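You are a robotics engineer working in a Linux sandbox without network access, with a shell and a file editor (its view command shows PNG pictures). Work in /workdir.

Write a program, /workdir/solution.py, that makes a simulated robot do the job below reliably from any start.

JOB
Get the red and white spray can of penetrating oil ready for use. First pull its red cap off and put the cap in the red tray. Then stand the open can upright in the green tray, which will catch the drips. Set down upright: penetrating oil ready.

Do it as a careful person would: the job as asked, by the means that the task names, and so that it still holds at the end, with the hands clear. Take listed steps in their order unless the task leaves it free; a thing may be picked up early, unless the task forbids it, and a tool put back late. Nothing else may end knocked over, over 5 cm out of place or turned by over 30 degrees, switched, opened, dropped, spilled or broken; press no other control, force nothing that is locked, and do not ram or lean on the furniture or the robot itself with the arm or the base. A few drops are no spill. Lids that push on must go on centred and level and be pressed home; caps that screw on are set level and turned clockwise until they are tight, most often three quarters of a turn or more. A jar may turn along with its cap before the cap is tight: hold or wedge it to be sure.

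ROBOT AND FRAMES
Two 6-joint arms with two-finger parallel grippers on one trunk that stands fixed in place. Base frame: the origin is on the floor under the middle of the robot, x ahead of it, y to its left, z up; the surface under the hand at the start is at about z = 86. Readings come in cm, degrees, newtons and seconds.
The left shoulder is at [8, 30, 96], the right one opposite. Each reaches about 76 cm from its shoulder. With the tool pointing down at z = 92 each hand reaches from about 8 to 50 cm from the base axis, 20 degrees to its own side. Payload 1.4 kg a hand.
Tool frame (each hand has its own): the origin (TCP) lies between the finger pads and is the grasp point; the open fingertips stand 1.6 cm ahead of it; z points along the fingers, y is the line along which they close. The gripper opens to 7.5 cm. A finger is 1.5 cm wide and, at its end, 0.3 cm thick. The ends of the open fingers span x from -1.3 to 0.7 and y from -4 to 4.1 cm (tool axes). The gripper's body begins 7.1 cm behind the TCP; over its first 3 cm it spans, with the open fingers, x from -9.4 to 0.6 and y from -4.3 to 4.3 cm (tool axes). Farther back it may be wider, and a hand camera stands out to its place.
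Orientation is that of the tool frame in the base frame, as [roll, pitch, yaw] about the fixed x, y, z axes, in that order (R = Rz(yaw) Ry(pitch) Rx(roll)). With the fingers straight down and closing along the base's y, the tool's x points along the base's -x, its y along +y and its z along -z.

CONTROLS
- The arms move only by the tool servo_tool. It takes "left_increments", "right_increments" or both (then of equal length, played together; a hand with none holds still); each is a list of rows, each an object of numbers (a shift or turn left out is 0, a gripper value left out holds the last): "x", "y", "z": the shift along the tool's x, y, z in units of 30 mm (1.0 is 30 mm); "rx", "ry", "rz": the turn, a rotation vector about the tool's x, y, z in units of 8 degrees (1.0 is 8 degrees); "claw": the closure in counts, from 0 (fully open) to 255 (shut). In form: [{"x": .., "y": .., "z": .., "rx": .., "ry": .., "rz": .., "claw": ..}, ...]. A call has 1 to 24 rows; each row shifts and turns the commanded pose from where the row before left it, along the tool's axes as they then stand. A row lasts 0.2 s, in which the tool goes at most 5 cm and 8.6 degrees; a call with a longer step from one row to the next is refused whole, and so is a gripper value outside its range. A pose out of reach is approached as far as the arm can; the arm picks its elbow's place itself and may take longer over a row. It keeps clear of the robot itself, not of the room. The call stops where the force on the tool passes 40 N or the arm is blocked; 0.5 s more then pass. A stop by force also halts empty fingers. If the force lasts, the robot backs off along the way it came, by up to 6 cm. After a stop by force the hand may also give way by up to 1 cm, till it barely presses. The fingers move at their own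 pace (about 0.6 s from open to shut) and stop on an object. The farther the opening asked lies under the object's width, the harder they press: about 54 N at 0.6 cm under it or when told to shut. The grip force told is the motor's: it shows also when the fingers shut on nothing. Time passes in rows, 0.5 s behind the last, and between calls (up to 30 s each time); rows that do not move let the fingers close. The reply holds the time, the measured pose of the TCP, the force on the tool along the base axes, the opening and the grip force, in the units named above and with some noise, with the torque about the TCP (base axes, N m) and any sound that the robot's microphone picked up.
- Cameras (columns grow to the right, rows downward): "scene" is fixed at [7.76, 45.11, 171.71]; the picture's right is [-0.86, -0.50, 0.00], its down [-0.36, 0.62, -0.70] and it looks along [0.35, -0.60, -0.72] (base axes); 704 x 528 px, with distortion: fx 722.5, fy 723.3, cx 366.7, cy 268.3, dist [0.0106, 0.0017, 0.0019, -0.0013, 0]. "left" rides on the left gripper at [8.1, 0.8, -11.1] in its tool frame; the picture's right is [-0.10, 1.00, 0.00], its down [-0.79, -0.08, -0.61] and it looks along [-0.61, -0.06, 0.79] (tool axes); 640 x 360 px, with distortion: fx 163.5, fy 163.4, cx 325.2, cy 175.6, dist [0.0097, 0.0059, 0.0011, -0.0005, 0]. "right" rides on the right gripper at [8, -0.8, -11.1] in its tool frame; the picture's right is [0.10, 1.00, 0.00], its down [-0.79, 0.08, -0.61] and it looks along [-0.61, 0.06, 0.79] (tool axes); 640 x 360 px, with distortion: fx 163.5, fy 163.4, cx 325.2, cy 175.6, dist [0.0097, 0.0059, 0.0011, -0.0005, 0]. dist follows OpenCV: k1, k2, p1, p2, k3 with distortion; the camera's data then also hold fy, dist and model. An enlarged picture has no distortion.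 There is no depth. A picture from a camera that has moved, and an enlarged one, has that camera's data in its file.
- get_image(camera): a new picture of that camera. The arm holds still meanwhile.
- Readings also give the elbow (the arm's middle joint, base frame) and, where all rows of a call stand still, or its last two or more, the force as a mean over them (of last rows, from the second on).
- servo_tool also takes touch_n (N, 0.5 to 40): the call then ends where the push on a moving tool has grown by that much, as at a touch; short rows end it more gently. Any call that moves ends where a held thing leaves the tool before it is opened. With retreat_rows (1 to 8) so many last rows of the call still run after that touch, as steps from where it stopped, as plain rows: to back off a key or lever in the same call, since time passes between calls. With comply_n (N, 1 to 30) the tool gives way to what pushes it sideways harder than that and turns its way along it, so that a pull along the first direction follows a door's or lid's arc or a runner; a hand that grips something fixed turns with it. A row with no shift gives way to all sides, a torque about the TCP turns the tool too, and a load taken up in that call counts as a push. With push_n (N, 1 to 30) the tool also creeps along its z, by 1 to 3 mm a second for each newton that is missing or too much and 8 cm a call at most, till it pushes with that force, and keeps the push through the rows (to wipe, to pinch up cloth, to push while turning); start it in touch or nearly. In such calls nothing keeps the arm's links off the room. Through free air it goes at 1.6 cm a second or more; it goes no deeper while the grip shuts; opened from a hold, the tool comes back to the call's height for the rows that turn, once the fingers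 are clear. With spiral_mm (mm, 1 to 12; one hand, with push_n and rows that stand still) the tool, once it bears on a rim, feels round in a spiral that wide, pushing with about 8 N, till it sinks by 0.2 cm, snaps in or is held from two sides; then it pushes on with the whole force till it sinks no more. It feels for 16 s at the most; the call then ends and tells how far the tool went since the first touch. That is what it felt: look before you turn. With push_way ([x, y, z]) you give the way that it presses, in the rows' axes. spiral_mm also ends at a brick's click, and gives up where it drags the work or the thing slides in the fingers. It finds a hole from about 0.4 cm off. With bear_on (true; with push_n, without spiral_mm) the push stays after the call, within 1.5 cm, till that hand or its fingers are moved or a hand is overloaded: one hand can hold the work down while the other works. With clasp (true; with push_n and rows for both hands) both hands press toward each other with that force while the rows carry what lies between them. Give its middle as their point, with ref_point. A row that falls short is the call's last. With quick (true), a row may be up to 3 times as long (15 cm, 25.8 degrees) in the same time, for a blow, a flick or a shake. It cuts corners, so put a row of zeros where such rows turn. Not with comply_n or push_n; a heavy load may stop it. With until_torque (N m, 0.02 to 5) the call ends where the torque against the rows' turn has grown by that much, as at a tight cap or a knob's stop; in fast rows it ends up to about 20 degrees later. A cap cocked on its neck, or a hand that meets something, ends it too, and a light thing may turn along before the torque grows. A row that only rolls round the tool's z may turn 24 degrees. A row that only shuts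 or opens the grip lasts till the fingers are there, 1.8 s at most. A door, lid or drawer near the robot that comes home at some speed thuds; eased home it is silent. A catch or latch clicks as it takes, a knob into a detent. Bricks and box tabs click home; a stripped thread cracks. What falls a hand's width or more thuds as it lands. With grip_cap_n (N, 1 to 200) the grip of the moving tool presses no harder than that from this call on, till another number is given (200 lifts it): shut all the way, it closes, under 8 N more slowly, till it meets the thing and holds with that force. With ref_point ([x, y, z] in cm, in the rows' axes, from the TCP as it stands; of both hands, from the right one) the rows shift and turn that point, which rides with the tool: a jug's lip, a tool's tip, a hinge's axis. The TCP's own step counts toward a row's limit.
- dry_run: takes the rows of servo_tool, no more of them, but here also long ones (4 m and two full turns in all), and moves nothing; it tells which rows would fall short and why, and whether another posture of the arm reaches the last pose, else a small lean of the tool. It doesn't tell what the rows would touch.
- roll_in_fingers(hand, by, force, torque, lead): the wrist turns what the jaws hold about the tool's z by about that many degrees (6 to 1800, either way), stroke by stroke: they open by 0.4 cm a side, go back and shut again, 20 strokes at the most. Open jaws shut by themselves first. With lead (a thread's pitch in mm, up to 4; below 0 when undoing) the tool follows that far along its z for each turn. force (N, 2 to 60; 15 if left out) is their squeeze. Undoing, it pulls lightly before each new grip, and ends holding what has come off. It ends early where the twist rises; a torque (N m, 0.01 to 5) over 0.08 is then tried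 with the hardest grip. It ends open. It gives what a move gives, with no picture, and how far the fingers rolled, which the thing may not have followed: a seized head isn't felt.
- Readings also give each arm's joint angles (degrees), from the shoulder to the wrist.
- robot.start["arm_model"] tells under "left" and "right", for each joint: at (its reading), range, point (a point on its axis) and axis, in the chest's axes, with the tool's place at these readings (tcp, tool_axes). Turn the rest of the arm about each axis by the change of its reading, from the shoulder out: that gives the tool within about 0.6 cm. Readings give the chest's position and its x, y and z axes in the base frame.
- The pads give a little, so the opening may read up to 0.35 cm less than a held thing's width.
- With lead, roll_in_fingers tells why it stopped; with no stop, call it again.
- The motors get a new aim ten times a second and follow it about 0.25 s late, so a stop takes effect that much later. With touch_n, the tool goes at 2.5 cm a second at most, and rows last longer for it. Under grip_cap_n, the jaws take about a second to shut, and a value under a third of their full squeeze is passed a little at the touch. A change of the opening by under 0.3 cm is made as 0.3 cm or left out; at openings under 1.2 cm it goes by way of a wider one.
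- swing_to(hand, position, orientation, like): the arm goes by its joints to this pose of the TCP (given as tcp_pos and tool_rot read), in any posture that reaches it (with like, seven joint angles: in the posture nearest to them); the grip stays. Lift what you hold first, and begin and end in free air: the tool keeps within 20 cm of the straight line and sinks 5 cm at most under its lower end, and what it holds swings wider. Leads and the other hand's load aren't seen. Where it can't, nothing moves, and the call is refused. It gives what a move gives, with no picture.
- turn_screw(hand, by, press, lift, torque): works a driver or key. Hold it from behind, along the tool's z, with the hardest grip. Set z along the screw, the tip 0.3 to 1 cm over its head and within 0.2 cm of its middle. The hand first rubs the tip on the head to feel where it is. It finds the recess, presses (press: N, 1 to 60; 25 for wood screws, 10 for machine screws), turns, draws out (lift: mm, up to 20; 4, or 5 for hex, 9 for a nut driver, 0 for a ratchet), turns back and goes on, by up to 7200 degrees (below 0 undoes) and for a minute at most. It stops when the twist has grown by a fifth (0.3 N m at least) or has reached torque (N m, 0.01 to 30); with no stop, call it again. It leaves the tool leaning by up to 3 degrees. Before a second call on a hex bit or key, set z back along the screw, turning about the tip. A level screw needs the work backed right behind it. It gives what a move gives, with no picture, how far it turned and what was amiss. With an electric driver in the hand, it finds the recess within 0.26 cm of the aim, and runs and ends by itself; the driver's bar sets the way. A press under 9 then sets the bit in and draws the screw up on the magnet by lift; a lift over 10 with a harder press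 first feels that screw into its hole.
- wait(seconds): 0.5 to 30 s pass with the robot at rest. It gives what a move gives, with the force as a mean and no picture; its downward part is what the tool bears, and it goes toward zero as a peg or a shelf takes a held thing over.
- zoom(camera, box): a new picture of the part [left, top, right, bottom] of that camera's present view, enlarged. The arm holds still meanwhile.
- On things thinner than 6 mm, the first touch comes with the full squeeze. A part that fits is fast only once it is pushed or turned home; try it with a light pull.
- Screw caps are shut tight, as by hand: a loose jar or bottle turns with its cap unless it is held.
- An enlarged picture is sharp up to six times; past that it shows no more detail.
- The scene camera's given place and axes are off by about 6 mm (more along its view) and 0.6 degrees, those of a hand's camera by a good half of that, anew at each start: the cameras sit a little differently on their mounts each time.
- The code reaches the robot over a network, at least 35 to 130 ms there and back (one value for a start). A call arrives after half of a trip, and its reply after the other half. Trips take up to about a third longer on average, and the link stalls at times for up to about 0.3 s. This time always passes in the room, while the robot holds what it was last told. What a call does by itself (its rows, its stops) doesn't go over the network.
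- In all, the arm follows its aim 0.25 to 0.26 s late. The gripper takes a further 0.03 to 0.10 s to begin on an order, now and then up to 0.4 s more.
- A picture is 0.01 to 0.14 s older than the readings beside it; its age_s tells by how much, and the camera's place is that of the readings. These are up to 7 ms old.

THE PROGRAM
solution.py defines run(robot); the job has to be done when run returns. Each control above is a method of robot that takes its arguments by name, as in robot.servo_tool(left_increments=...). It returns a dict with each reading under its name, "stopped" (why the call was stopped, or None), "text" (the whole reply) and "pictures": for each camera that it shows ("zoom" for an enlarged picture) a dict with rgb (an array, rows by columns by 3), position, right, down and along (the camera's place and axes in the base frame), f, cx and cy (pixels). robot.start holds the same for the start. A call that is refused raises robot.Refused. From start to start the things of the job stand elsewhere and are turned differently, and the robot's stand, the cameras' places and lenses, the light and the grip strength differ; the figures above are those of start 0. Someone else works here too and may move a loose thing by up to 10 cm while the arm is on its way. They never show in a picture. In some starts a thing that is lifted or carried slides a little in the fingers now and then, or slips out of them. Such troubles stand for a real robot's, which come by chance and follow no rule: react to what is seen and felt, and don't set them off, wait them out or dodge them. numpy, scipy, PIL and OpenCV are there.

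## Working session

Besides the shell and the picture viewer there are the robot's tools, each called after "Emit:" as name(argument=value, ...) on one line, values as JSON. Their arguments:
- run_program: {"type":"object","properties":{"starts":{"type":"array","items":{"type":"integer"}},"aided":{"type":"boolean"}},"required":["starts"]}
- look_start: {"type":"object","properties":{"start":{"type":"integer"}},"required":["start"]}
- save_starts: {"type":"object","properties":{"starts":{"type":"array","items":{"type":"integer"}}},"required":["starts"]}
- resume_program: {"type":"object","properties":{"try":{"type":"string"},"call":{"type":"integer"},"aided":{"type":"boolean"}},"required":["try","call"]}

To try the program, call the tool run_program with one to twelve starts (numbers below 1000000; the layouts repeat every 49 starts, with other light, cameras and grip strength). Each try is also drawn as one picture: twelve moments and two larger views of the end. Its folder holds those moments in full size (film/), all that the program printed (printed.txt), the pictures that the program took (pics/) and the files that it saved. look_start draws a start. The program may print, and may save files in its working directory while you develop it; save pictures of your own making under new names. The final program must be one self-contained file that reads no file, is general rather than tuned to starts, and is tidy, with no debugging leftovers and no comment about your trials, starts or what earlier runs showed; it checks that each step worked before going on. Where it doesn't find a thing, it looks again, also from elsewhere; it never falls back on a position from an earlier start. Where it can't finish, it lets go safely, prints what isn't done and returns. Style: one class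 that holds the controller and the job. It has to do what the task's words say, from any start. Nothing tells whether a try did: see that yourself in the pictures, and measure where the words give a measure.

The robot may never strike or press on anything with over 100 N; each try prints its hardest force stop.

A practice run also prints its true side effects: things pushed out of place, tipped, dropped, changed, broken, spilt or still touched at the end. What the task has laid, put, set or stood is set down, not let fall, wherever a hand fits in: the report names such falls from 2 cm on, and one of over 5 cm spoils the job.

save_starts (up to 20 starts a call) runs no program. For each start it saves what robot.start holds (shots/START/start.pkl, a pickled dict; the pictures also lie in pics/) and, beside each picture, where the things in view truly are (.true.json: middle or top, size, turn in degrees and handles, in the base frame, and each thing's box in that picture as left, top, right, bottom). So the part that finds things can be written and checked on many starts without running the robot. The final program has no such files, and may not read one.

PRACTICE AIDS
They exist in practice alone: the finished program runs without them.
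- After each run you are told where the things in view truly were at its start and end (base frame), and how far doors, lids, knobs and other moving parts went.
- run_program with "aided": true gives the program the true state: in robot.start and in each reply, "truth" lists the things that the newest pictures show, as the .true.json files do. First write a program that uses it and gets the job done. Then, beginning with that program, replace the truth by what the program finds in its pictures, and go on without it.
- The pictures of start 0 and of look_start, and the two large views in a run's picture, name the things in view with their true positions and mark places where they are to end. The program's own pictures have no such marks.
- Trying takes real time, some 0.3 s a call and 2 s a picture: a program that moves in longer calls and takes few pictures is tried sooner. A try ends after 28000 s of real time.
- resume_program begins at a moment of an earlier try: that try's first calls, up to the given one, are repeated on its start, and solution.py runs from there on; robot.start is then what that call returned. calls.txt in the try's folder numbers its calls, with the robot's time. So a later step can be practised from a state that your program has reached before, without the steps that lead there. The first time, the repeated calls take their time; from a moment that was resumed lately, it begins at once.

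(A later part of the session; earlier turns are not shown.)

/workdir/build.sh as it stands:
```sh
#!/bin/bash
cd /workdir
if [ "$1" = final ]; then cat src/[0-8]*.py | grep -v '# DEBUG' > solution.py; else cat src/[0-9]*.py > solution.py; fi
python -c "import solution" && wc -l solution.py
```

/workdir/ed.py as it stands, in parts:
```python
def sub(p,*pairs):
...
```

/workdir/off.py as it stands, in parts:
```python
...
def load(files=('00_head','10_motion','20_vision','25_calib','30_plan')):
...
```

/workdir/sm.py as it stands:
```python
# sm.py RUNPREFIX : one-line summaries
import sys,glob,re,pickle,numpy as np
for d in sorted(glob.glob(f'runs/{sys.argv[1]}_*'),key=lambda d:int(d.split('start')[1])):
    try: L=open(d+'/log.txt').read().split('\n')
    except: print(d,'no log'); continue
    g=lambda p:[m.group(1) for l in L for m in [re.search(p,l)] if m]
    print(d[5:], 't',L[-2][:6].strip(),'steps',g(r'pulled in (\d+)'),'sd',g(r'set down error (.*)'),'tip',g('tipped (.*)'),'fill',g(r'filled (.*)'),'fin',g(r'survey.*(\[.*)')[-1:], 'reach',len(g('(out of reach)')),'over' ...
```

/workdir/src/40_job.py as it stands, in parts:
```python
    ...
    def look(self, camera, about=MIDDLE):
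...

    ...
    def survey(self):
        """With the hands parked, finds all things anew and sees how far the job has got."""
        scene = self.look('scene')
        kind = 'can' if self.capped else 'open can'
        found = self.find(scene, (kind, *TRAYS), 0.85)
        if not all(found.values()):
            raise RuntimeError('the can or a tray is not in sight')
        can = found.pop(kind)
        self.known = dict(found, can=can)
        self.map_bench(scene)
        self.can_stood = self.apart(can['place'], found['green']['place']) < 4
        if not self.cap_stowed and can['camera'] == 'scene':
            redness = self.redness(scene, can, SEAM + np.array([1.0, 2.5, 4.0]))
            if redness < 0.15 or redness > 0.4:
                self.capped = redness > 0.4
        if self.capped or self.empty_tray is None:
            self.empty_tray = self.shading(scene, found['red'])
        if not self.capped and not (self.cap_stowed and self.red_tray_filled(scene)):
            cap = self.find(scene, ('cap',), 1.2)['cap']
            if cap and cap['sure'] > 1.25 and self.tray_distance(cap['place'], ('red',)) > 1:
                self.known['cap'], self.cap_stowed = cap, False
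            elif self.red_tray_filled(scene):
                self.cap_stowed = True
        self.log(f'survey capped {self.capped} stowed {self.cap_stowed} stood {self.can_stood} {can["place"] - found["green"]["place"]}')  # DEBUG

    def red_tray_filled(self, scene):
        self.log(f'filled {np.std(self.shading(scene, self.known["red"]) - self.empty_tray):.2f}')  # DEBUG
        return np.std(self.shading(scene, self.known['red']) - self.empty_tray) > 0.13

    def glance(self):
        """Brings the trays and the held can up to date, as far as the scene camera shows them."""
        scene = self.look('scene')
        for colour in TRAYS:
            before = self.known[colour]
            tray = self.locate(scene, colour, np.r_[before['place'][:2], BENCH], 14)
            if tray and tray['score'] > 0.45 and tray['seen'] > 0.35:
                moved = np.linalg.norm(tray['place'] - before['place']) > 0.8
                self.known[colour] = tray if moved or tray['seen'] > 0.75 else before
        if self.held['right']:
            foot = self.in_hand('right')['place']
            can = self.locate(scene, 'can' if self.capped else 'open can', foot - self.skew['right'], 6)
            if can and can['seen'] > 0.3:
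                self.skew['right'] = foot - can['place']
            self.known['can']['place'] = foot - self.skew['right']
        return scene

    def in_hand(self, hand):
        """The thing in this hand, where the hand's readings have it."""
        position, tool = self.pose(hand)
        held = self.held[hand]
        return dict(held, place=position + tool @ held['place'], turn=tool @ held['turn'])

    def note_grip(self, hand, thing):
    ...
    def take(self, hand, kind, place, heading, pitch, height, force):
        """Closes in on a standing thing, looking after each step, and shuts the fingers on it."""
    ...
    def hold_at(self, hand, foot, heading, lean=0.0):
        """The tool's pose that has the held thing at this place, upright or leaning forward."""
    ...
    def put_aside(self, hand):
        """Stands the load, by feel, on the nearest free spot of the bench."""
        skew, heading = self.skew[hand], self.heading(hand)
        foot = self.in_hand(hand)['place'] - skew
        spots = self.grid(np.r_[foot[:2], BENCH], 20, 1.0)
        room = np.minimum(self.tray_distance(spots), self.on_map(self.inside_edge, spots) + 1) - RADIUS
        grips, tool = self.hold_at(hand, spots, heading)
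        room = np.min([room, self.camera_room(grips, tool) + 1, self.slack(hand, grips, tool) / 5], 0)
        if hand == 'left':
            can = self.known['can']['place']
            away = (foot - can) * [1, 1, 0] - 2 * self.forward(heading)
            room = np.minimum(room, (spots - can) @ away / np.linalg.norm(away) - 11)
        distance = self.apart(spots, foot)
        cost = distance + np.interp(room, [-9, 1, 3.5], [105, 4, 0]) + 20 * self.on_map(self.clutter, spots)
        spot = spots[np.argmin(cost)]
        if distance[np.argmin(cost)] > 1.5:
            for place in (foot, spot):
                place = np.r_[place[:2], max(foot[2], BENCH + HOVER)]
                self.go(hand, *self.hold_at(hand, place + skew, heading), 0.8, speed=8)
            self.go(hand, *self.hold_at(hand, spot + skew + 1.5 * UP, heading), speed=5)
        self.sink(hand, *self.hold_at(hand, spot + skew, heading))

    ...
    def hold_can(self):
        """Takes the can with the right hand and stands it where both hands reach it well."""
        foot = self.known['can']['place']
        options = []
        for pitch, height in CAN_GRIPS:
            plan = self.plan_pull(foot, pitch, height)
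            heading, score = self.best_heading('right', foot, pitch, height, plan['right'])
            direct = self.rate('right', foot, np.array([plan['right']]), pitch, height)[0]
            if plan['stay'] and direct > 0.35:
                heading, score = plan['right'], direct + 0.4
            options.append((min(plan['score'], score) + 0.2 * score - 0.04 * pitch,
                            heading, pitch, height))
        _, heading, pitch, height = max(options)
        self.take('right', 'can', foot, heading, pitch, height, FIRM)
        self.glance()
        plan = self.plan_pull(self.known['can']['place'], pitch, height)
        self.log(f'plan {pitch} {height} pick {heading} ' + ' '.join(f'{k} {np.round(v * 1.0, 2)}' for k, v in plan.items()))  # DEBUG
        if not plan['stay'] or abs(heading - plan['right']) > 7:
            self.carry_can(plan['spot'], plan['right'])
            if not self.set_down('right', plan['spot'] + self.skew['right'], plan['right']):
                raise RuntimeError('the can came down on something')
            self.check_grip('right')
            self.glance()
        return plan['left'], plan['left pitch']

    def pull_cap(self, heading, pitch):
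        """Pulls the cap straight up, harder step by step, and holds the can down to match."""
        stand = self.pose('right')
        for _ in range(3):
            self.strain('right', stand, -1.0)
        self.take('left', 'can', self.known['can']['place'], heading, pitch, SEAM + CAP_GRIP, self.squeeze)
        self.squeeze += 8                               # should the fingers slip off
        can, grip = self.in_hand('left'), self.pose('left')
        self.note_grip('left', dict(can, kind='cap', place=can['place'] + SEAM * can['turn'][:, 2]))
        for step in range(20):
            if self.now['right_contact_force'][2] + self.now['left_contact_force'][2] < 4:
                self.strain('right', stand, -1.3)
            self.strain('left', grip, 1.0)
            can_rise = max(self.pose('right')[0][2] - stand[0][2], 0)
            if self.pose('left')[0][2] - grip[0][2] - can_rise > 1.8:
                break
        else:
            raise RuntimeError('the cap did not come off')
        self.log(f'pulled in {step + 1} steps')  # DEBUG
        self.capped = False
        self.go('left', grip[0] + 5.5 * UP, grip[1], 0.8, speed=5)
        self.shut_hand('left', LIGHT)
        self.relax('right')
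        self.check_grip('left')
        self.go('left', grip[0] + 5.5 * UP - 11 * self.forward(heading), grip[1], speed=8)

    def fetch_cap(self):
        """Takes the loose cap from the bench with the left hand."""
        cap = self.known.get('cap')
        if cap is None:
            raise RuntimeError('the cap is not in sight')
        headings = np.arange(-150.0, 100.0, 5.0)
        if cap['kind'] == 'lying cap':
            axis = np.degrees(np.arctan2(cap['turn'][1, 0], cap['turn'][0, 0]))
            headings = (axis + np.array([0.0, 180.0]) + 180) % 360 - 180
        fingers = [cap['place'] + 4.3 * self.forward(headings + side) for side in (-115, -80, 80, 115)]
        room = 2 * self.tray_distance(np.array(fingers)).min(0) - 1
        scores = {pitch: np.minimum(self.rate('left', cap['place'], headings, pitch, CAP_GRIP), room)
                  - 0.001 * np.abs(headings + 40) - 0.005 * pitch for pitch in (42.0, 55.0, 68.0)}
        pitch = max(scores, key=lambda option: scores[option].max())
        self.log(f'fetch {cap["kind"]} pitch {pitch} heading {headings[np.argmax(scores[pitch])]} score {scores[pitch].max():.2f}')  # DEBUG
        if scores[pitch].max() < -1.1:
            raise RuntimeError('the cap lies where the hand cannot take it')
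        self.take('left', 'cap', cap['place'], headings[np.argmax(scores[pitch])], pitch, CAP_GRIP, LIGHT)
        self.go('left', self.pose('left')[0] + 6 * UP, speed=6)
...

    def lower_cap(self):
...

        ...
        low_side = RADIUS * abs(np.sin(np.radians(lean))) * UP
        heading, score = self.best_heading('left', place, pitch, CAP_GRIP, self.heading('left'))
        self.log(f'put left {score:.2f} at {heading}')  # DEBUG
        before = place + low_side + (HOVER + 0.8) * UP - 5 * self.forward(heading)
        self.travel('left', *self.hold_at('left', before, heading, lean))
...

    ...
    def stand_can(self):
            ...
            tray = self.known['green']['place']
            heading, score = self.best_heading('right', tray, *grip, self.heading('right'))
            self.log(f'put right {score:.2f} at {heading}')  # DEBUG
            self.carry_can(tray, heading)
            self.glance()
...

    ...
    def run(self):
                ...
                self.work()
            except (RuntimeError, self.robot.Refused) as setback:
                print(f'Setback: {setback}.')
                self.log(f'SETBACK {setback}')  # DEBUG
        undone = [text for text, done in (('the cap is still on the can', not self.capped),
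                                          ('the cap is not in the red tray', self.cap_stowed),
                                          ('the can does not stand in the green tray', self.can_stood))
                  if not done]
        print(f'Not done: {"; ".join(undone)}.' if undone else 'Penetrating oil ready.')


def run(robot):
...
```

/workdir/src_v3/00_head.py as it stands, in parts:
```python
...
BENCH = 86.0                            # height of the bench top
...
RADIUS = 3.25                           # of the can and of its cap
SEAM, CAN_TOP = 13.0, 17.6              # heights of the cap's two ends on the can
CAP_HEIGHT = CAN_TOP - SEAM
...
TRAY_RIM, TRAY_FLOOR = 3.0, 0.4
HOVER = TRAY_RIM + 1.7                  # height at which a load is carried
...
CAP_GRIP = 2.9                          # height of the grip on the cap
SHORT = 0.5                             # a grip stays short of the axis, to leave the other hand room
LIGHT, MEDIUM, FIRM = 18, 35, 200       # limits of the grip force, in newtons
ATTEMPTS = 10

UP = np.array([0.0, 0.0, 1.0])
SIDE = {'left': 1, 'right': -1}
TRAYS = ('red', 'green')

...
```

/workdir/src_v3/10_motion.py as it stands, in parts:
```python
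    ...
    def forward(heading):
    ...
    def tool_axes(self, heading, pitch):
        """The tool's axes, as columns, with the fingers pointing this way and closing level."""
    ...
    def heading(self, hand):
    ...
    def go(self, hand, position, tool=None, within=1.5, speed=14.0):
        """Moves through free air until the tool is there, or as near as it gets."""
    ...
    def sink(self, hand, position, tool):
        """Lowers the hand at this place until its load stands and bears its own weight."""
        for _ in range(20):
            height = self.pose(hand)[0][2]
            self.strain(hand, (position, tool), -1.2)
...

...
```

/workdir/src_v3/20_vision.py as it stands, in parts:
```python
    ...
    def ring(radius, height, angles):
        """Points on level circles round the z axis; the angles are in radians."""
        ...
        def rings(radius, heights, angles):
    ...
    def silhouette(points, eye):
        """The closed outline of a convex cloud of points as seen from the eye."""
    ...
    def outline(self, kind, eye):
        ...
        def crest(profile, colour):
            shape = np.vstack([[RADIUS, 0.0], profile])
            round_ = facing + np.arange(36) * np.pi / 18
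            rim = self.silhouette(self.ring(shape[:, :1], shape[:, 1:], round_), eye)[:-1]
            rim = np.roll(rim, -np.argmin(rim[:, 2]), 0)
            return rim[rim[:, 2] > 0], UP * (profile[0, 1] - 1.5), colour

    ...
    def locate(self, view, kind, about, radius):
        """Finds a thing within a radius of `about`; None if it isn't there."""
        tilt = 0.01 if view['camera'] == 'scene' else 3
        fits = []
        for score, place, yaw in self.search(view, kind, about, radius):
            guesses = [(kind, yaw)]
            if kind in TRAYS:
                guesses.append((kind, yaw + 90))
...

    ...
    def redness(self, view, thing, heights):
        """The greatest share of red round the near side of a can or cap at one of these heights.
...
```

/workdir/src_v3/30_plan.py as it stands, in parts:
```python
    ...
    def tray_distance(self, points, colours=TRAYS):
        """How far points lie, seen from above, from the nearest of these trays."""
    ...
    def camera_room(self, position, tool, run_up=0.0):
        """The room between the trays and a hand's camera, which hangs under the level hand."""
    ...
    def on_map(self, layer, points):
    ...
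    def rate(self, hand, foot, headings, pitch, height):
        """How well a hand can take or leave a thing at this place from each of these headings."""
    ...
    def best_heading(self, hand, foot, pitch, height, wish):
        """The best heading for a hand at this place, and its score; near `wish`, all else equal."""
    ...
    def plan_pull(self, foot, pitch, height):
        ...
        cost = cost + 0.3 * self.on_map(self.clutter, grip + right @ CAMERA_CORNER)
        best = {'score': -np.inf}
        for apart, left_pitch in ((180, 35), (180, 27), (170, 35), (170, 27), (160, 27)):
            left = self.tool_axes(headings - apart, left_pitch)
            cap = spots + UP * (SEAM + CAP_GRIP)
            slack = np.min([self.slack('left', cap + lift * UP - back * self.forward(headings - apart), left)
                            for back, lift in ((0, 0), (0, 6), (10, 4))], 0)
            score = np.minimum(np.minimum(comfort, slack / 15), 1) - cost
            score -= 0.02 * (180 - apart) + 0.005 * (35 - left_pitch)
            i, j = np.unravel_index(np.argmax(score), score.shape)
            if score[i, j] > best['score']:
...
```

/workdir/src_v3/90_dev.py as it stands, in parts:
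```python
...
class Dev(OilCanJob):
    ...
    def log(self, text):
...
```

Emit:
run_program(starts=[100,101,103,107,109,111])

```text
start 100: the program ran to its end; ended at 147 s after 127 calls; force stops 0; side effects: none; picture: runs/027_start100/film.png
truly, at the start (base frame, cm): penetrating oil can middle [63.5, -1.2, 94.1], turned -123.0 degrees; reject tray top [46.9, 31.5, 86.4], turned 67.0 degrees; good tray top [50.0, -14.0, 86.4], turned -33.0 degrees; red reject tray middle [46.9, 31.5, 87.5], turned 67.0 degrees; green pass tray middle [50.0, -14.0, 87.5], turned -33.0 degrees; pliers middle [70.3, -28.2, 86.8], turned -80.0 degrees; insulating tape middle [72.0, -41.0, 86.9], turned -90.0 degrees; scorched ring middle [71.0, 16.0, 86.3], turned -90.0 degrees; socket screw middle [68.5, 7.9, 86.5], turned -102.0 degrees; hex key middle [71.0, -5.0, 86.2], turned -82.0 degrees; lid middle [63.5, -1.2, 101.3], turned -123.0 degrees; steel setting disc middle [80.0, -30.0, 86.5], turned -90.0 degrees; yellow clip tray middle [75.0, 52.0, 87.5], turned -90.0 degrees; socket screw middle [73.7, 5.4, 86.5], turned -66.0 degrees; socket screw middle [77.2, 9.8, 86.5], turned -21.0 degrees; spanner middle [77.0, -9.0, 86.4], turned -94.0 degrees
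truly, at the end (base frame, cm): penetrating oil can middle [50.6, -13.5, 94.5], turned -66.0 degrees; reject tray top [47.5, 31.4, 86.4], turned 66.0 degrees; good tray top [50.6, -13.9, 86.4], turned -33.0 degrees; lid middle [48.3, 31.8, 88.7], turned -3.0 degrees; red reject tray middle [47.5, 31.4, 87.5], turned 66.0 degrees; green pass tray middle [50.6, -13.9, 87.5], turned -33.0 degrees
truly, parts that move: parts scale tare button slides from 0 (shut) to 2 (open) mm: -0 at the start, -0 to -0 on the way, -0 at the end; blue release sleeve slides from 0 (shut) to 5 (open) mm: -0 at the start, -0 to -0 on the way, -0 at the end; throttle knob turns from -90 (shut) to 90 (open) degrees: 90 at the start, 90 to 90 on the way, 90 at the end; hand valve lever turns from -20 (shut) to 20 (open) degrees: -20 at the start, -20 to -20 on the way, -20 at the end
Penetrating oil ready.

start 101: the program ran to its end; ended at 170 s after 142 calls; force stops 0; side effects: none; picture: runs/027_start101/film.png
truly, at the start (base frame, cm): penetrating oil can middle [49.8, 3.2, 94.1], turned 36.0 degrees; reject tray top [57.2, 19.7, 86.4], turned -76.0 degrees; good tray top [53.3, -14.9, 86.4], turned 144.0 degrees; red reject tray middle [57.2, 19.7, 87.5], turned -76.0 degrees; green pass tray middle [53.3, -14.9, 87.5], turned 144.0 degrees; lid middle [49.8, 3.2, 101.3], turned 36.0 degrees; pliers middle [75.3, -23.2, 86.8], turned -80.0 degrees; scorched ring middle [76.0, 21.0, 86.3], turned -90.0 degrees; socket screw middle [73.5, 12.9, 86.5], turned -102.0 degrees; scorched ring middle [81.0, 19.8, 86.3], turned -90.0 degrees; socket screw middle [78.7, 10.4, 86.5], turned -66.0 degrees; socket screw middle [82.2, 14.8, 86.5], turned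 -21.0 degrees
truly, at the end (base frame, cm): penetrating oil can middle [53.6, -14.5, 94.5], turned 13.0 degrees; reject tray top [57.4, 19.5, 86.4], turned -77.0 degrees; lid middle [57.4, 19.5, 88.7], turned 70.0 degrees; green pass tray middle [53.4, -14.6, 87.5], turned 143.0 degrees; red reject tray middle [57.4, 19.5, 87.5], turned -77.0 degrees
Setback: the load has slid in the right hand.
Penetrating oil ready.

start 103: the program ran to its end; ended at 132 s after 112 calls; force stops 0; side effects: none; picture: runs/027_start103/film.png
truly, at the start (base frame, cm): penetrating oil can middle [44.7, 3.0, 94.1], turned -98.0 degrees; reject tray top [57.9, 21.2, 86.4], turned 100.0 degrees; good tray top [40.7, -19.4, 86.4], turned 32.0 degrees; green pass tray middle [40.7, -19.4, 87.5], turned 32.0 degrees; red reject tray middle [57.9, 21.2, 87.5], turned 100.0 degrees; lid middle [44.7, 3.0, 101.3], turned -98.0 degrees; spring clip middle [66.5, 44.6, 86.6], turned -85.0 degrees; scorched ring middle [66.0, 11.0, 86.3], turned -90.0 degrees; yellow clip tray middle [70.0, 47.0, 87.5], turned -90.0 degrees; socket screw middle [63.5, 2.9, 86.5], turned -102.0 degrees; spring clip middle [73.6, 45.1, 86.6], turned 86.0 degrees; scorched ring middle [71.0, 9.8, 86.3], turned -90.0 degrees; hex key middle [66.0, -10.0, 86.2], turned -82.0 degrees; spring clip middle [73.6, 49.7, 86.6], turned -88.0 degrees; insulating tape middle [67.0, -46.0, 86.9], turned -90.0 degrees; socket screw middle [72.2, 4.8, 86.5], turned -21.0 degrees
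truly, at the end (base frame, cm): penetrating oil can middle [41.4, -19.4, 94.5], turned -105.0 degrees; reject tray top [58.0, 21.0, 86.4], turned 100.0 degrees; good tray top [40.9, -19.2, 86.4], turned 32.0 degrees; green pass tray middle [40.9, -19.2, 87.5], turned 32.0 degrees; lid middle [57.9, 20.4, 88.7], turned -39.0 degrees; red reject tray middle [58.0, 21.0, 87.5], turned 100.0 degrees; pliers middle [65.3, -33.2, 86.8], turned -80.0 degrees
truly, parts that move: blue release sleeve slides from 0 (shut) to 5 (open) mm: -0 at the start, -0 to -0 on the way, -0 at the end; hand valve lever turns from -20 (shut) to 20 (open) degrees: -20 at the start, -20 to -20 on the way, -20 at the end
Penetrating oil ready.

start 107: the program ran to its end; ended at 186 s after 152 calls; force stops 0; side effects: none; picture: runs/027_start107/film.png
truly, at the start (base frame, cm): penetrating oil can middle [53.3, 5.0, 94.1], turned 63.0 degrees; reject tray top [51.2, 29.3, 86.4], turned 63.0 degrees; good tray top [59.7, -27.0, 86.4], turned 86.0 degrees; red reject tray middle [51.2, 29.3, 87.5], turned 63.0 degrees; green pass tray middle [59.7, -27.0, 87.5], turned 86.0 degrees; pliers middle [70.3, -33.2, 86.8], turned -80.0 degrees; lid middle [53.3, 5.0, 101.3], turned 63.0 degrees; hex key middle [71.0, -10.0, 86.2], turned -82.0 degrees; insulating tape middle [72.0, -46.0, 86.9], turned -90.0 degrees; scorched ring middle [71.0, 11.0, 86.3], turned -90.0 degrees; socket screw middle [68.5, 2.9, 86.5], turned -102.0 degrees; yellow clip tray middle [75.0, 47.0, 87.5], turned -90.0 degrees; spanner middle [77.0, -14.0, 86.4], turned -94.0 degrees; steel setting disc middle [80.0, -35.0, 86.5], turned -90.0 degrees; scorched ring middle [76.0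, 9.8, 86.3], turned -90.0 degrees; spring clip middle [78.6, 45.1, 86.6], turned 86.0 degrees
truly, at the end (base frame, cm): penetrating oil can middle [60.3, -27.6, 94.5], turned 53.0 degrees; reject tray top [51.5, 29.1, 86.4], turned 63.0 degrees; good tray top [60.1, -26.9, 86.4], turned 86.0 degrees; lid middle [51.7, 29.7, 88.7], turned 102.0 degrees; red reject tray middle [51.5, 29.1, 87.5], turned 63.0 degrees; green pass tray middle [60.1, -26.9, 87.5], turned 86.0 degrees
truly, parts that move: gauge plunger slides from 0 (shut) to 40 (open) mm: -0 at the start, -0 to -0 on the way, -0 at the end; throttle knob turns from -90 (shut) to 90 (open) degrees: 90 at the start, 90 to 90 on the way, 90 at the end; parts scale tare button slides from 0 (shut) to 2 (open) mm: -0 at the start, -0 to -0 on the way, -0 at the end
Setback: the load has slid in the right hand.
Penetrating oil ready.

start 109: the program ran to its end; ended at 189 s after 156 calls; force stops 0; side effects: none; picture: runs/027_start109/film.png
truly, at the start (base frame, cm): penetrating oil can middle [51.8, -2.0, 94.1], turned -3.0 degrees; reject tray top [56.5, 21.7, 86.4], turned -21.0 degrees; good tray top [45.7, -23.1, 86.4], turned 0.0 degrees; green pass tray middle [45.7, -23.1, 87.5], turned 0.0 degrees; red reject tray middle [56.5, 21.7, 87.5], turned -21.0 degrees; scorched ring middle [71.0, 16.0, 86.3], turned -90.0 degrees; socket screw middle [68.5, 7.9, 86.5], turned -102.0 degrees; lid middle [51.8, -2.0, 101.3], turned -3.0 degrees; pliers middle [70.3, -28.2, 86.8], turned -80.0 degrees; scorched ring middle [76.0, 14.8, 86.3], turned -90.0 degrees; yellow clip tray middle [75.0, 52.0, 87.5], turned -90.0 degrees; socket screw middle [73.7, 5.4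, 86.5], turned -66.0 degrees; socket screw middle [77.2, 9.8, 86.5], turned -21.0 degrees; insulating tape middle [72.0, -41.0, 86.9], turned -90.0 degrees
truly, at the end (base frame, cm): penetrating oil can middle [46.2, -23.4, 94.5], turned -2.0 degrees; reject tray top [56.7, 21.4, 86.4], turned -21.0 degrees; good tray top [46.0, -22.9, 86.4], turned -1.0 degrees; green pass tray middle [46.0, -22.9, 87.5], turned -1.0 degrees; lid middle [56.9, 21.2, 88.7], turned 74.0 degrees; red reject tray middle [56.7, 21.4, 87.5], turned -21.0 degrees
Setback: the load has slid in the right hand.
Penetrating oil ready.

start 111: the program ran to its end; ended at 153 s after 123 calls; force stops 0; side effects: none; picture: runs/027_start111/film.png
truly, at the start (base frame, cm): penetrating oil can middle [52.7, 12.0, 94.1], turned 176.0 degrees; reject tray top [55.7, 29.7, 86.4], turned 177.0 degrees; good tray top [58.8, -11.9, 86.4], turned 86.0 degrees; red reject tray middle [55.7, 29.7, 87.5], turned 177.0 degrees; lid middle [52.7, 12.0, 101.3], turned 176.0 degrees; green pass tray middle [58.8, -11.9, 87.5], turned 86.0 degrees; pliers middle [70.3, -28.2, 86.8], turned -80.0 degrees; insulating tape middle [72.0, -41.0, 86.9], turned -90.0 degrees; scorched ring middle [71.0, 16.0, 86.3], turned -90.0 degrees; socket screw middle [68.5, 7.9, 86.5], turned -102.0 degrees; hex key middle [71.0, -5.0, 86.2], turned -82.0 degrees; scorched ring middle [76.0, 14.8, 86.3], turned -90.0 degrees; steel setting disc middle [80.0, -30.0, 86.5], turned -90.0 degrees; yellow clip tray middle [75.0, 52.0, 87.5], turned -90.0 degrees; socket screw middle [73.7, 5.4, 86.5], turned -66.0 degrees; spanner middle [77.0, -9.0, 86.4], turned -94.0 degrees
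truly, at the end (base frame, cm): penetrating oil can middle [59.4, -11.8, 94.5], turned 161.0 degrees; reject tray top [56.1, 29.4, 86.4], turned 177.0 degrees; lid middle [56.7, 29.2, 88.7], turned -146.0 degrees; red reject tray middle [56.1, 29.4, 87.5], turned 177.0 degrees; green pass tray middle [58.9, -11.8, 87.5], turned 85.0 degrees
truly, parts that move: parts scale tare button slides from 0 (shut) to 2 (open) mm: -0 at the start, -0 to -0 on the way, -0 at the end; gauge plunger slides from 0 (shut) to 40 (open) mm: -0 at the start, -0 to -0 on the way, -0 at the end
Penetrating oil ready.
```

```bash
cd /workdir && python sm.py 027
```

```text
027_start100 t 147.2 steps ['3'] sd ['[ 0.48  0.23 -0.1 ]', '[0.8  0.01 0.37]', '[ 0.87 -0.01 -0.25]'] tip ['0.00 0.00 0.00 0.00 0.00'] fill ['0.17', '0.17'] fin ['[-0.22 -0.    0.  ]'] reach 0 over 1 
027_start101 t 169.9 steps ['3'] sd ['[-0.08  0.53  1.15]', '[ 0.56 -0.3  -0.1 ]', '[0.7  0.3  0.32]'] tip ['0.84 0.00 0.00 0.00 0.00'] fill ['0.61', '0.61'] fin ['[ 0.05  0.22 -0.  ]'] reach 2 over 0 ['the load has slid in the right hand']
027_start103 t 132.2 steps ['4'] sd ['[ 0.17  0.41 -0.11]', '[ 0.47 -0.48  0.11]', '[ 0.72  0.35 -0.19]'] tip ['0.93 0.00 0.00 0.00 0.00'] fill ['0.49', '0.48'] fin ['[ 0.35 -0.19 -0.  ]'] reach 0 over 0 
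027_start107 t 186.2 steps ['3'] sd ['[0.21 0.38 0.19]', '[ 0.62 -0.42 -0.23]', '[0.68 0.04 0.06]'] tip ['0.93 0.00 0.00 0.00 0.00'] fill ['0.22', '0.22', '0.22'] fin ['[ 0.24 -0.93 -0.  ]'] reach 0 over 0 ['the load has slid in the right hand']
027_start109 t 188.7 steps ['3'] sd ['[0.29 0.47 1.03]', '[ 0.57 -0.44 -0.  ]', '[0.82 0.22 0.21]'] tip ['0.98 0.00 0.00 0.00 0.00'] fill ['0.32', '0.30'] fin ['[ 0.26 -0.63  0.  ]'] reach 0 over 0 ['the load has slid in the right hand']
027_start111 t 153.2 steps ['6'] sd ['[ 0.12  0.29 -0.06]', '[ 0.88 -0.29  0.09]', '[ 0.54  0.33 -0.29]'] tip ['0.80 0.00 0.00 0.00 0.00'] fill ['0.27', '0.25'] fin ['[ 0.34 -0.22 -0.  ]'] reach 0 over 1 
```

View /workdir/runs/027_start107/film.png

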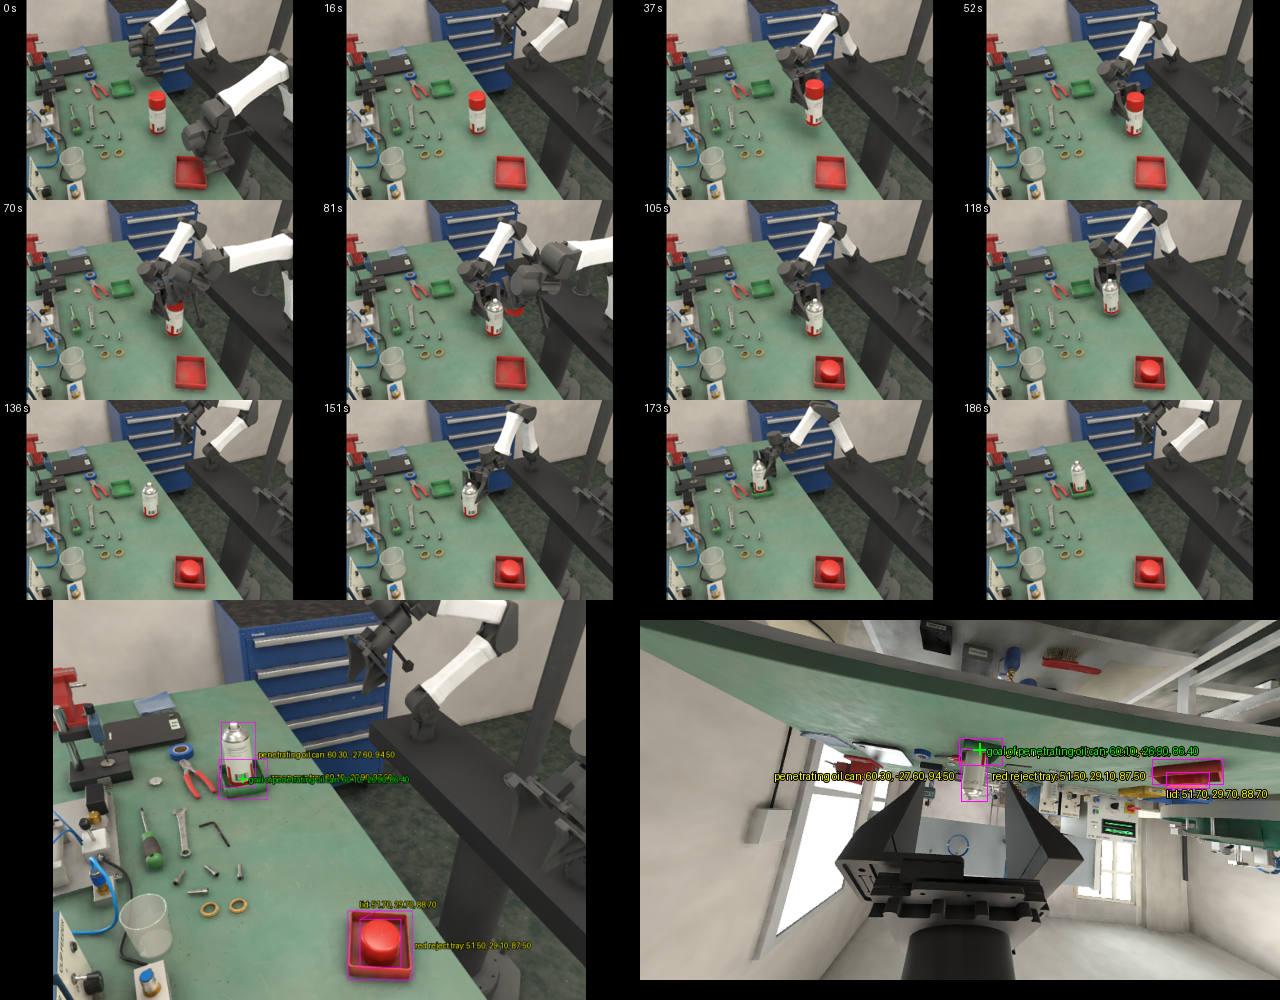

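```bash
cd /workdir && grep -h -o "filled [0-9.]*" runs/0{17,18,19,20,21,22,23,24,25,26,27}*/log.txt | sort | uniq -c | head -24 | tr '\n' ';'; echo; ./build.sh final && awk 'length>100{c++} length>110{d++} END{print c,d}' solution.py; python -m pyflakes solution.py 2>&1 | head; python -m pylint --version 2>&1 | head -1; awk 'length>104{print FILENAME":"FNR": "length}' src/[0-8]*.py | wc -l
```

```text
     20 filled 0.02;     10 filled 0.03;      4 filled 0.17;      1 filled 0.20;      5 filled 0.21;      3 filled 0.22;      4 filled 0.23;      3 filled 0.24;      3 filled 0.25;      2 filled 0.26;      3 filled 0.27;      2 filled 0.28;      4 filled 0.29;      3 filled 0.30;      2 filled 0.31;      2 filled 0.32;      8 filled 0.33;      4 filled 0.34;      7 filled 0.35;      6 filled 0.38;      3 filled 0.39;      3 filled 0.40;      2 filled 0.41;     12 filled 0.42;
1035 solution.py
33 
python3.13: No module named pyflakes
python3.13: No module named pylint
20
```

```bash
cd /workdir && grep -v "# DEBUG" -n src/[0-8]*.py | awk -F: '{l=$0; sub(/^[^:]*:[^:]*:/,"",l); if (length(l)>100) print $1":"$2": "l}'
```

```text
src/00_head.py:34: SHORT = 0.5                             # a grip stays short of the axis, to leave the other hand room
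src/00_head.py:56:         self.empty_tray = None                          # the shading in the red tray without the cap
src/10_motion.py:111:             lead = np.interp(reached - position[2], [0.5, 1.5], [1.1, 2.5])     # joints stick a little
src/20_vision.py:86:             around = np.vstack([rings(RADIUS + 1.2, [11, 13], flanks), rings(RADIUS, [16.5], front + np.pi)])
src/20_vision.py:87:             probes += [(dome, {'label': 0.9, 'red': -0.5, 'bench': -0.9}), (around, {'label': -0.7})]
src/20_vision.py:151:             corners = [self.ring(0.5, np.array([[0.0], [TRAY_RIM]]), np.radians([0, 45, 90]) + i * np.pi / 2)
src/20_vision.py:156:             ends = self.ring(RADIUS, np.array([[-0.5], [0.5]]) * CAP_HEIGHT, np.arange(36) * np.pi / 18)
src/20_vision.py:197:             at = np.arange(0.1, run[-1] - 0.05, 0.7 if colour == 'label' else min(0.35, run[-1] / 6))
src/20_vision.py:280:         thing = max(fits, key=lambda fit: fit['sure'] - 0.3 * np.linalg.norm(fit['place'] - about) / radius)
src/30_plan.py:14:         bend = np.arccos(np.clip((u * u + v * v - upper ** 2 - lower ** 2) / (2 * upper * lower), -1, 1))
src/30_plan.py:18:         swing, dip, bend, shoulder, roll = np.degrees(np.broadcast_arrays(swing, dip, bend, shoulder, roll))
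src/30_plan.py:39:         """Maps how far each spot lies inside the bench's edge, and where it isn't seen to be free."""
src/30_plan.py:71:         score = np.minimum(np.minimum(slack / 20, room / 3.5), 1) - np.interp(sight, [1, 3], [0.6, 0])
src/30_plan.py:72:         score -= sum(np.interp(np.abs(headings - tried), [0, 20], [0.2, 0]) for tried in self.failed[hand])
src/30_plan.py:85:         room = np.minimum(self.tray_distance(spots) - RADIUS, self.on_map(self.inside_edge, spots) - RADIUS)
src/30_plan.py:98:             slack = np.min([self.slack('left', cap + lift * UP - back * self.forward(headings - apart), left)
src/30_plan.py:104:                 best = {'score': score[i, j], 'spot': spots[j], 'stay': j == 0, 'right': headings[i, 0],
src/40_job.py:80:             can = self.locate(scene, 'can' if self.capped else 'open can', foot - self.skew['right'], 6)
src/40_job.py:98:         """Looks whether the load still sits well in the fingers, and notes how; returns the view."""
src/40_job.py:123:             return thing['place'] + thing['turn'] @ [-back - SHORT, 0, height + up], thing['turn'] @ tool
src/40_job.py:142:         for back, up, slop in ((7, 2.8, 1.5), (4, 0.5, 0.6), (2.2, 0, 0.3), (0.9, 0, 0.3), (0, 0, 0.4)):
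src/40_job.py:161:         self.held[hand]['place'][1] = self.held[hand]['turn'][1, 2] * -height   # the fingers centre it
src/40_job.py:180:         tipped = load['kind'] == 'cap' and self.redness(self.look(hand, foot), load, [CAP_HEIGHT + 1]) > 0.5
src/40_job.py:204:         room = np.minimum(self.tray_distance(spots), self.on_map(self.inside_edge, spots) + 1) - RADIUS
src/40_job.py:206:         room = np.min([room, self.camera_room(grips, tool) + 1, self.slack(hand, grips, tool) / 5], 0)
src/40_job.py:212:         cost = distance + np.interp(room, [-9, 1, 3.5], [105, 4, 0]) + 20 * self.on_map(self.clutter, spots)
src/40_job.py:264:         self.take('left', 'can', self.known['can']['place'], heading, pitch, SEAM + CAP_GRIP, self.squeeze)
src/40_job.py:294:         fingers = [cap['place'] + 4.3 * self.forward(headings + side) for side in (-115, -80, 80, 115)]
src/40_job.py:296:         scores = {pitch: np.minimum(self.rate('left', cap['place'], headings, pitch, CAP_GRIP), room)
src/40_job.py:302:         self.take('left', 'cap', cap['place'], headings[np.argmax(scores[pitch])], pitch, CAP_GRIP, LIGHT)
src/40_job.py:324:             self.known['red'] = dict(tray, place=np.r_[(tray['place'] - self.skew['left'])[:2], BENCH])
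src/40_job.py:327:         self.go('left', *self.hold_at('left', tray['place'] + low_side + HOVER * UP, heading, lean), speed=6)
src/40_job.py:407:                                           ('the can does not stand in the green tray', self.can_stood))
```

```bash
cd /workdir && python - <<'E'
from ed import sub
sub('src/00_head.py',
("# a grip stays short of the axis, to leave the other hand room","# grips stay short of the axis: room for the other hand"),
("# the shading in the red tray without the cap","# the red tray's shading without the cap"))
sub('src/10_motion.py',
("""            lead = np.interp(reached - position[2], [0.5, 1.5], [1.1, 2.5])     # joints stick a little
""","""            lead = np.interp(reached - position[2], [0.5, 1.5], [1.1, 2.5])     # the joints stick
"""))
sub('src/20_vision.py',
("""            around = np.vstack([rings(RADIUS + 1.2, [11, 13], flanks), rings(RADIUS, [16.5], front + np.pi)])
            probes += [(dome, {'label': 0.9, 'red': -0.5, 'bench': -0.9}), (around, {'label': -0.7})]
""","""            above = rings(RADIUS, [16.5], front + np.pi)
            beside = rings(RADIUS + 1.2, [11, 13], flanks)
            probes += [(dome, {'label': 0.9, 'red': -0.5, 'bench': -0.9}),
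                       (np.vstack([above, beside]), {'label': -0.7})]
"""),
("""            corners = [self.ring(0.5, np.array([[0.0], [TRAY_RIM]]), np.radians([0, 45, 90]) + i * np.pi / 2)
""","""            heights = np.array([[0.0], [TRAY_RIM]])
            corners = [self.ring(0.5, heights, np.radians([0, 45, 90]) + i * np.pi / 2)
"""),
("""            ends = self.ring(RADIUS, np.array([[-0.5], [0.5]]) * CAP_HEIGHT, np.arange(36) * np.pi / 18)
""","""            ends = self.ring(RADIUS, np.array([[-0.5], [0.5]]) * CAP_HEIGHT, CIRCLE)
"""),
("""            round_ = facing + np.arange(36) * np.pi / 18
            rim = self.silhouette(self.ring(shape[:, :1], shape[:, 1:], round_), eye)[:-1]
""","""            rim = self.silhouette(self.ring(shape[:, :1], shape[:, 1:], facing + CIRCLE), eye)[:-1]
"""),
("""            at = np.arange(0.1, run[-1] - 0.05, 0.7 if colour == 'label' else min(0.35, run[-1] / 6))
""","""            spacing = 0.7 if colour == 'label' else min(0.35, run[-1] / 6)
            at = np.arange(0.1, run[-1] - 0.05, spacing)
"""),
("""        thing = max(fits, key=lambda fit: fit['sure'] - 0.3 * np.linalg.norm(fit['place'] - about) / radius)
""","""        merits = [fit['sure'] - 0.3 * np.linalg.norm(fit['place'] - about) / radius for fit in fits]
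        thing = fits[np.argmax(merits)]
"""),
('''        """Finds a thing within a radius of `about`; None if it isn't there."""
''','''        """Finds a thing within a radius of `about`; None if it isn't there.

        Its 'score' tells how well the colours match, 'seen' how much of the outline does, and
        'sure' is the sum of both.
        """
'''))
sub('src/00_head.py',("UP = np.array([0.0, 0.0, 1.0])\n","UP = np.array([0.0, 0.0, 1.0])\nCIRCLE = np.arange(36) * np.pi / 18\n"))
sub('src/30_plan.py',
("""        bend = np.arccos(np.clip((u * u + v * v - upper ** 2 - lower ** 2) / (2 * upper * lower), -1, 1))
""","""        reach = np.hypot(u, v)
        bend = np.arccos(np.clip((reach ** 2 - upper ** 2 - lower ** 2) / (2 * upper * lower), -1, 1))
""".replace("""        bend = np.arccos(np.clip((reach ** 2 - upper ** 2 - lower ** 2) / (2 * upper * lower), -1, 1))
""","""        cosine = (reach ** 2 - upper ** 2 - lower ** 2) / (2 * upper * lower)
        bend = np.arccos(np.clip(cosine, -1, 1))
""")),
("""        swing, dip, bend, shoulder, roll = np.degrees(np.broadcast_arrays(swing, dip, bend, shoulder, roll))
        return np.min([4 * (upper + lower - np.hypot(u, v)), 2""","""        angles = np.broadcast_arrays(swing, dip, bend, shoulder, roll)
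        swing, dip, bend, shoulder, roll = np.degrees(angles)
        return np.min([4 * (upper + lower - reach), 2"""),
('''"""Maps how far each spot lies inside the bench's edge, and where it isn't seen to be free."""''',
 '''"""Maps how far each spot lies inside the bench's edge, and where other things lie."""'''),
("""        score = np.minimum(np.minimum(slack / 20, room / 3.5), 1) - np.interp(sight, [1, 3], [0.6, 0])
        score -= sum(np.interp(np.abs(headings - tried), [0, 20], [0.2, 0]) for tried in self.failed[hand])
""","""        score = np.minimum(np.minimum(slack / 20, room / 3.5), 1)
        score -= np.interp(sight, [1, 3], [0.6, 0])
        for tried in self.failed[hand]:
            score -= np.interp(np.abs(headings - tried), [0, 20], [0.2, 0])
"""),
("""        room = np.minimum(self.tray_distance(spots) - RADIUS, self.on_map(self.inside_edge, spots) - RADIUS)
""","""        room = np.minimum(self.tray_distance(spots), self.on_map(self.inside_edge, spots)) - RADIUS
"""),
("""        best = {'score': -np.inf}
        for apart, left_pitch in ((180, 35), (180, 27), (170, 35), (170, 27), (160, 27)):
            left = self.tool_axes(headings - apart, left_pitch)
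            cap = spots + UP * (SEAM + CAP_GRIP)
            slack = np.min([self.slack('left', cap + lift * UP - back * self.forward(headings - apart), left)
""","""        cap = spots + UP * (SEAM + CAP_GRIP)
        best = {'score': -np.inf}
        for angle, left_pitch in ((180, 35), (180, 27), (170, 35), (170, 27), (160, 27)):
            left, ahead = self.tool_axes(headings - angle, left_pitch), self.forward(headings - angle)
            slack = np.min([self.slack('left', cap + lift * UP - back * ahead, left)
""".replace("""            left, ahead = self.tool_axes(headings - angle, left_pitch), self.forward(headings - angle)
""","""            facing = headings - angle
            left, ahead = self.tool_axes(facing, left_pitch), self.forward(facing)
""")),
("0.02 * (180 - apart)","0.02 * (180 - angle)"),
("""                best = {'score': score[i, j], 'spot': spots[j], 'stay': j == 0, 'right': headings[i, 0],
                        'left': headings[i, 0] - apart, 'left pitch': left_pitch}
""","""                best = {'score': score[i, j], 'spot': spots[j], 'stay': j == 0,
                        'right': headings[i, 0], 'left': facing[i, 0], 'left pitch': left_pitch}
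"""))
sub('src/40_job.py',
("""            foot = self.in_hand('right')['place']
            can = self.locate(scene, 'can' if self.capped else 'open can', foot - self.skew['right'], 6)
""","""            kind, foot = 'can' if self.capped else 'open can', self.in_hand('right')['place']
            can = self.locate(scene, kind, foot - self.skew['right'], 6)
"""),
('"""Looks whether the load still sits well in the fingers, and notes how; returns the view."""','"""Looks whether the load still sits well in the fingers, and how; returns the view."""'),
("""            return thing['place'] + thing['turn'] @ [-back - SHORT, 0, height + up], thing['turn'] @ tool
""","""            offset = [-back - SHORT, 0, height + up]
            return thing['place'] + thing['turn'] @ offset, thing['turn'] @ tool
"""),
("""        for back, up, slop in ((7, 2.8, 1.5), (4, 0.5, 0.6), (2.2, 0, 0.3), (0.9, 0, 0.3), (0, 0, 0.4)):
""","""        for back, up, slop in APPROACH:
"""),
("""        self.held[hand]['place'][1] = self.held[hand]['turn'][1, 2] * -height   # the fingers centre it
""","""        held = self.held[hand]
        held['place'][1] = -height * held['turn'][1, 2]                 # the fingers centre it
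"""),
("""        tipped = load['kind'] == 'cap' and self.redness(self.look(hand, foot), load, [CAP_HEIGHT + 1]) > 0.5
""","""        tipped = (load['kind'] == 'cap'
                  and self.redness(self.look(hand, foot), load, [CAP_HEIGHT + 1]) > 0.5)
"""),
("""        room = np.minimum(self.tray_distance(spots), self.on_map(self.inside_edge, spots) + 1) - RADIUS
        grips, tool = self.hold_at(hand, spots, heading)
        room = np.min([room, self.camera_room(grips, tool) + 1, self.slack(hand, grips, tool) / 5], 0)
""","""        grips, tool = self.hold_at(hand, spots, heading)
        room = np.min([self.tray_distance(spots) - RADIUS,
                       self.on_map(self.inside_edge, spots) + 1 - RADIUS,
                       self.camera_room(grips, tool) + 1, self.slack(hand, grips, tool) / 5], 0)
"""),
("""        cost = distance + np.interp(room, [-9, 1, 3.5], [105, 4, 0]) + 20 * self.on_map(self.clutter, spots)
""","""        cost = distance + np.interp(room, [-9, 1, 3.5], [105, 4, 0])
        cost += 20 * self.on_map(self.clutter, spots)
"""),
("""        self.take('left', 'can', self.known['can']['place'], heading, pitch, SEAM + CAP_GRIP, self.squeeze)
""","""        foot = self.known['can']['place']
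        self.take('left', 'can', foot, heading, pitch, SEAM + CAP_GRIP, self.squeeze)
"""),
("        for step in range(20):\n","        for _ in range(20):\n"),
("{step + 1} steps","{_ + 1} steps"),
("""        headings = np.arange(-150.0, 100.0, 5.0)
""","""        foot, headings = cap['place'], np.arange(-150.0, 100.0, 5.0)
"""),
("[cap['place'] + 4.3 * self.forward","[foot + 4.3 * self.forward"),
("self.rate('left', cap['place'], headings","self.rate('left', foot, headings"),
("""        self.take('left', 'cap', cap['place'], headings[np.argmax(scores[pitch])], pitch, CAP_GRIP, LIGHT)
""","""        self.take('left', 'cap', foot, headings[np.argmax(scores[pitch])], pitch, CAP_GRIP, LIGHT)
"""),
("""        heading, score = self.best_heading('left', place, pitch, CAP_GRIP, self.heading('left'))
        self.log(f'put left {score:.2f} at {heading}')  # DEBUG
""","""        heading, _ = self.best_heading('left', place, pitch, CAP_GRIP, self.heading('left'))
        self.log(f'put left {_:.2f} at {heading}')  # DEBUG
"""),
("""            self.known['red'] = dict(tray, place=np.r_[(tray['place'] - self.skew['left'])[:2], BENCH])
""","""            place = tray['place'] - self.skew['left']
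            self.known['red'] = dict(tray, place=np.r_[place[:2], BENCH])
"""),
("""        self.go('left', *self.hold_at('left', tray['place'] + low_side + HOVER * UP, heading, lean), speed=6)
""","""        over = tray['place'] + low_side + HOVER * UP
        self.go('left', *self.hold_at('left', over, heading, lean), speed=6)
"""),
("""            heading, score = self.best_heading('right', tray, *grip, self.heading('right'))
            self.log(f'put right {score:.2f} at {heading}')  # DEBUG
""","""            heading, _ = self.best_heading('right', tray, *grip, self.heading('right'))
            self.log(f'put right {_:.2f} at {heading}')  # DEBUG
"""),
("""        undone = [text for text, done in (('the cap is still on the can', not self.capped),
                                          ('the cap is not in the red tray', self.cap_stowed),
                                          ('the can does not stand in the green tray', self.can_stood))
                  if not done]
""","""        steps = {'the cap is still on the can': not self.capped,
                 'the cap is not in the red tray': self.cap_stowed,
                 'the can does not stand in the green tray': self.can_stood}
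        undone = [text for text, done in steps.items() if not done]
"""),
("""            elif self.red_tray_filled(scene):
                self.cap_stowed = True
""","""            elif self.red_tray_filled(scene):
                self.cap_stowed = True
            elif self.cap_stowed:
                print('The cap was left in the red tray, but cannot be made out there.')
"""),
("self.empty_tray) > 0.13","self.empty_tray) > 0.12"))
sub('src/00_head.py',
("LIGHT, MEDIUM, FIRM =","APPROACH = ((7, 2.8, 1.5), (4, 0.5, 0.6), (2.2, 0, 0.3), (0.9, 0, 0.3), (0, 0, 0.4))  # back, up, slop\nLIGHT, MEDIUM, FIRM ="))
E
grep -v "# DEBUG" -n src/[0-8]*.py | awk -F: '{l=$0; sub(/^[^:]*:[^:]*:/,"",l); if (length(l)>100) print $1":"$2": "l}'; ./build.sh
python - <<'E'
import pickle,glob,numpy as np
from scipy.spatial.transform import Rotation as R
rows=[];m=[]
for d in sorted(glob.glob('/workdir/runs/02[0-27]*')):
    try:L=pickle.load(open(d+'/log.pkl','rb'))
    except Exception as e: continue
    for e in L[:6]:
        p=e['pic']
        if e['cam']!='scene' and 'dist' not in p:
            r=e['read'];h=e['cam'];T=R.from_euler('xyz',r[h+'_tool_rot'],degrees=True).as_matrix();tcp=np.array(r[h+'_tcp_pos'])
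            ax=np.column_stack([p['right'],p['down'],p['along']])
            px=[]
            for s in(1,-1):
                c=tcp+T@np.array([.47,3.83*s,1.55]);l=(c-np.array(p['position']))@ax;px+=list(l[:2]/l[2]*p['f']+[p['cx'],p['cy']])
            rows.append([p['f'],*p['rgb'].shape[:2],*px])
rows=np.array(rows);np.set_printoptions(precision=0,suppress=True);print(len(rows),rows.min(0),rows.max(0))
E
grep -h "mount .* None" runs/02*/log.txt | wc -l
```

```text
src/00_head.py:35: APPROACH = ((7, 2.8, 1.5), (4, 0.5, 0.6), (2.2, 0, 0.3), (0.9, 0, 0.3), (0, 0, 0.4))  # back, up, slop
1151 solution.py
56 [434. 358. 640. 429. 109. 203. 113.] [434. 358. 640. 436. 135. 210. 131.]
0
```

```bash
cd /workdir && python - <<'E'
from ed import sub
sub('src/00_head.py',
("APPROACH = ((7, 2.8, 1.5), (4, 0.5, 0.6), (2.2, 0, 0.3), (0.9, 0, 0.3), (0, 0, 0.4))  # back, up, slop\n",
 "APPROACH = ((7, 2.8, 1.5), (4, 0.5, 0.6), (2.2, 0, 0.3), (0.9, 0, 0.3),\n            (0, 0, 0.4))                # stops on the way to a grip: how far back, up and amiss\n"))
sub('src/40_job.py',
("except (RuntimeError, self.robot.Refused) as setback:","except (RuntimeError, ValueError, ArithmeticError, self.robot.Refused) as setback:"))
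E
./build.sh final && grep -n "DEBUG\|self.log\|self.note(\|self.last\|truth\|open(" solution.py; python - <<'E'
import ast,builtins
src=open('/workdir/solution.py').read();t=ast.parse(src)
for f in ast.walk(t):
    if isinstance(f,ast.FunctionDef):
        st={n.id for n in ast.walk(f) if isinstance(n,ast.Name) and isinstance(n.ctx,ast.Store)}|{a.arg for a in f.args.args}
        ld={n.id for n in ast.walk(f) if isinstance(n,ast.Name) and isinstance(n.ctx,ast.Load)}
        if st-ld-{'_','self'}: print('unused',f.name,st-ld-{'_'})
        if f.name not in('__init__','run') and src.count(f.name)<2: print('never called',f.name)
top={n.id for s in t.body if isinstance(s,ast.Assign) for n in ast.walk(s) if isinstance(n,ast.Name) and isinstance(n.ctx,ast.Store)}
used={n.id for n in ast.walk(t) if isinstance(n,ast.Name) and isinstance(n.ctx,ast.Load)}
print('unused constants',top-used)
attrs={n.attr for n in ast.walk(t) if isinstance(n,ast.Attribute) and isinstance(n.value,ast.Name) and n.value.id=='self'}
defs={f.name for f in ast.walk(t) if isinstance(f,ast.FunctionDef)}|{n.attr for n in ast.walk(t) if isinstance(n,ast.Attribute) and isinstance(n.ctx,ast.Store)}
print('undefined',attrs-defs, 'maxlen',max(map(len,src.split('\n'))))
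print([ (i,l) for i,l in enumerate(src.split('\n')) if '# ---' in l])
E
sed -n '196,204p' solution.py
```

```text
1062 solution.py
unused search {'score'}
unused constants set()
undefined set() maxlen 100
[(62, '    # ------------------------------------------------------------------ motion'), (201, '    # ------------------------------------------------------------------ pictures'), (253, '    # ------------------------------------------------------------------ finding things'), (540, '    # ------------------------------------------------------------------ planning'), (653, '    # ------------------------------------------------------------------ looking'), (765, '    # ------------------------------------------------------------------ taking and putting'), (884, '    # ------------------------------------------------------------------ the job')]
                self.tool_axes(heading, max(pitch, 25)))

    def park(self, hand):
        route = self.travel if self.known else self.go
        route(hand, np.array([26.0, 32.0 * SIDE[hand], 104.0]), self.tool_axes(0.0, 45.0))

    # ------------------------------------------------------------------ pictures

    @staticmethod
```

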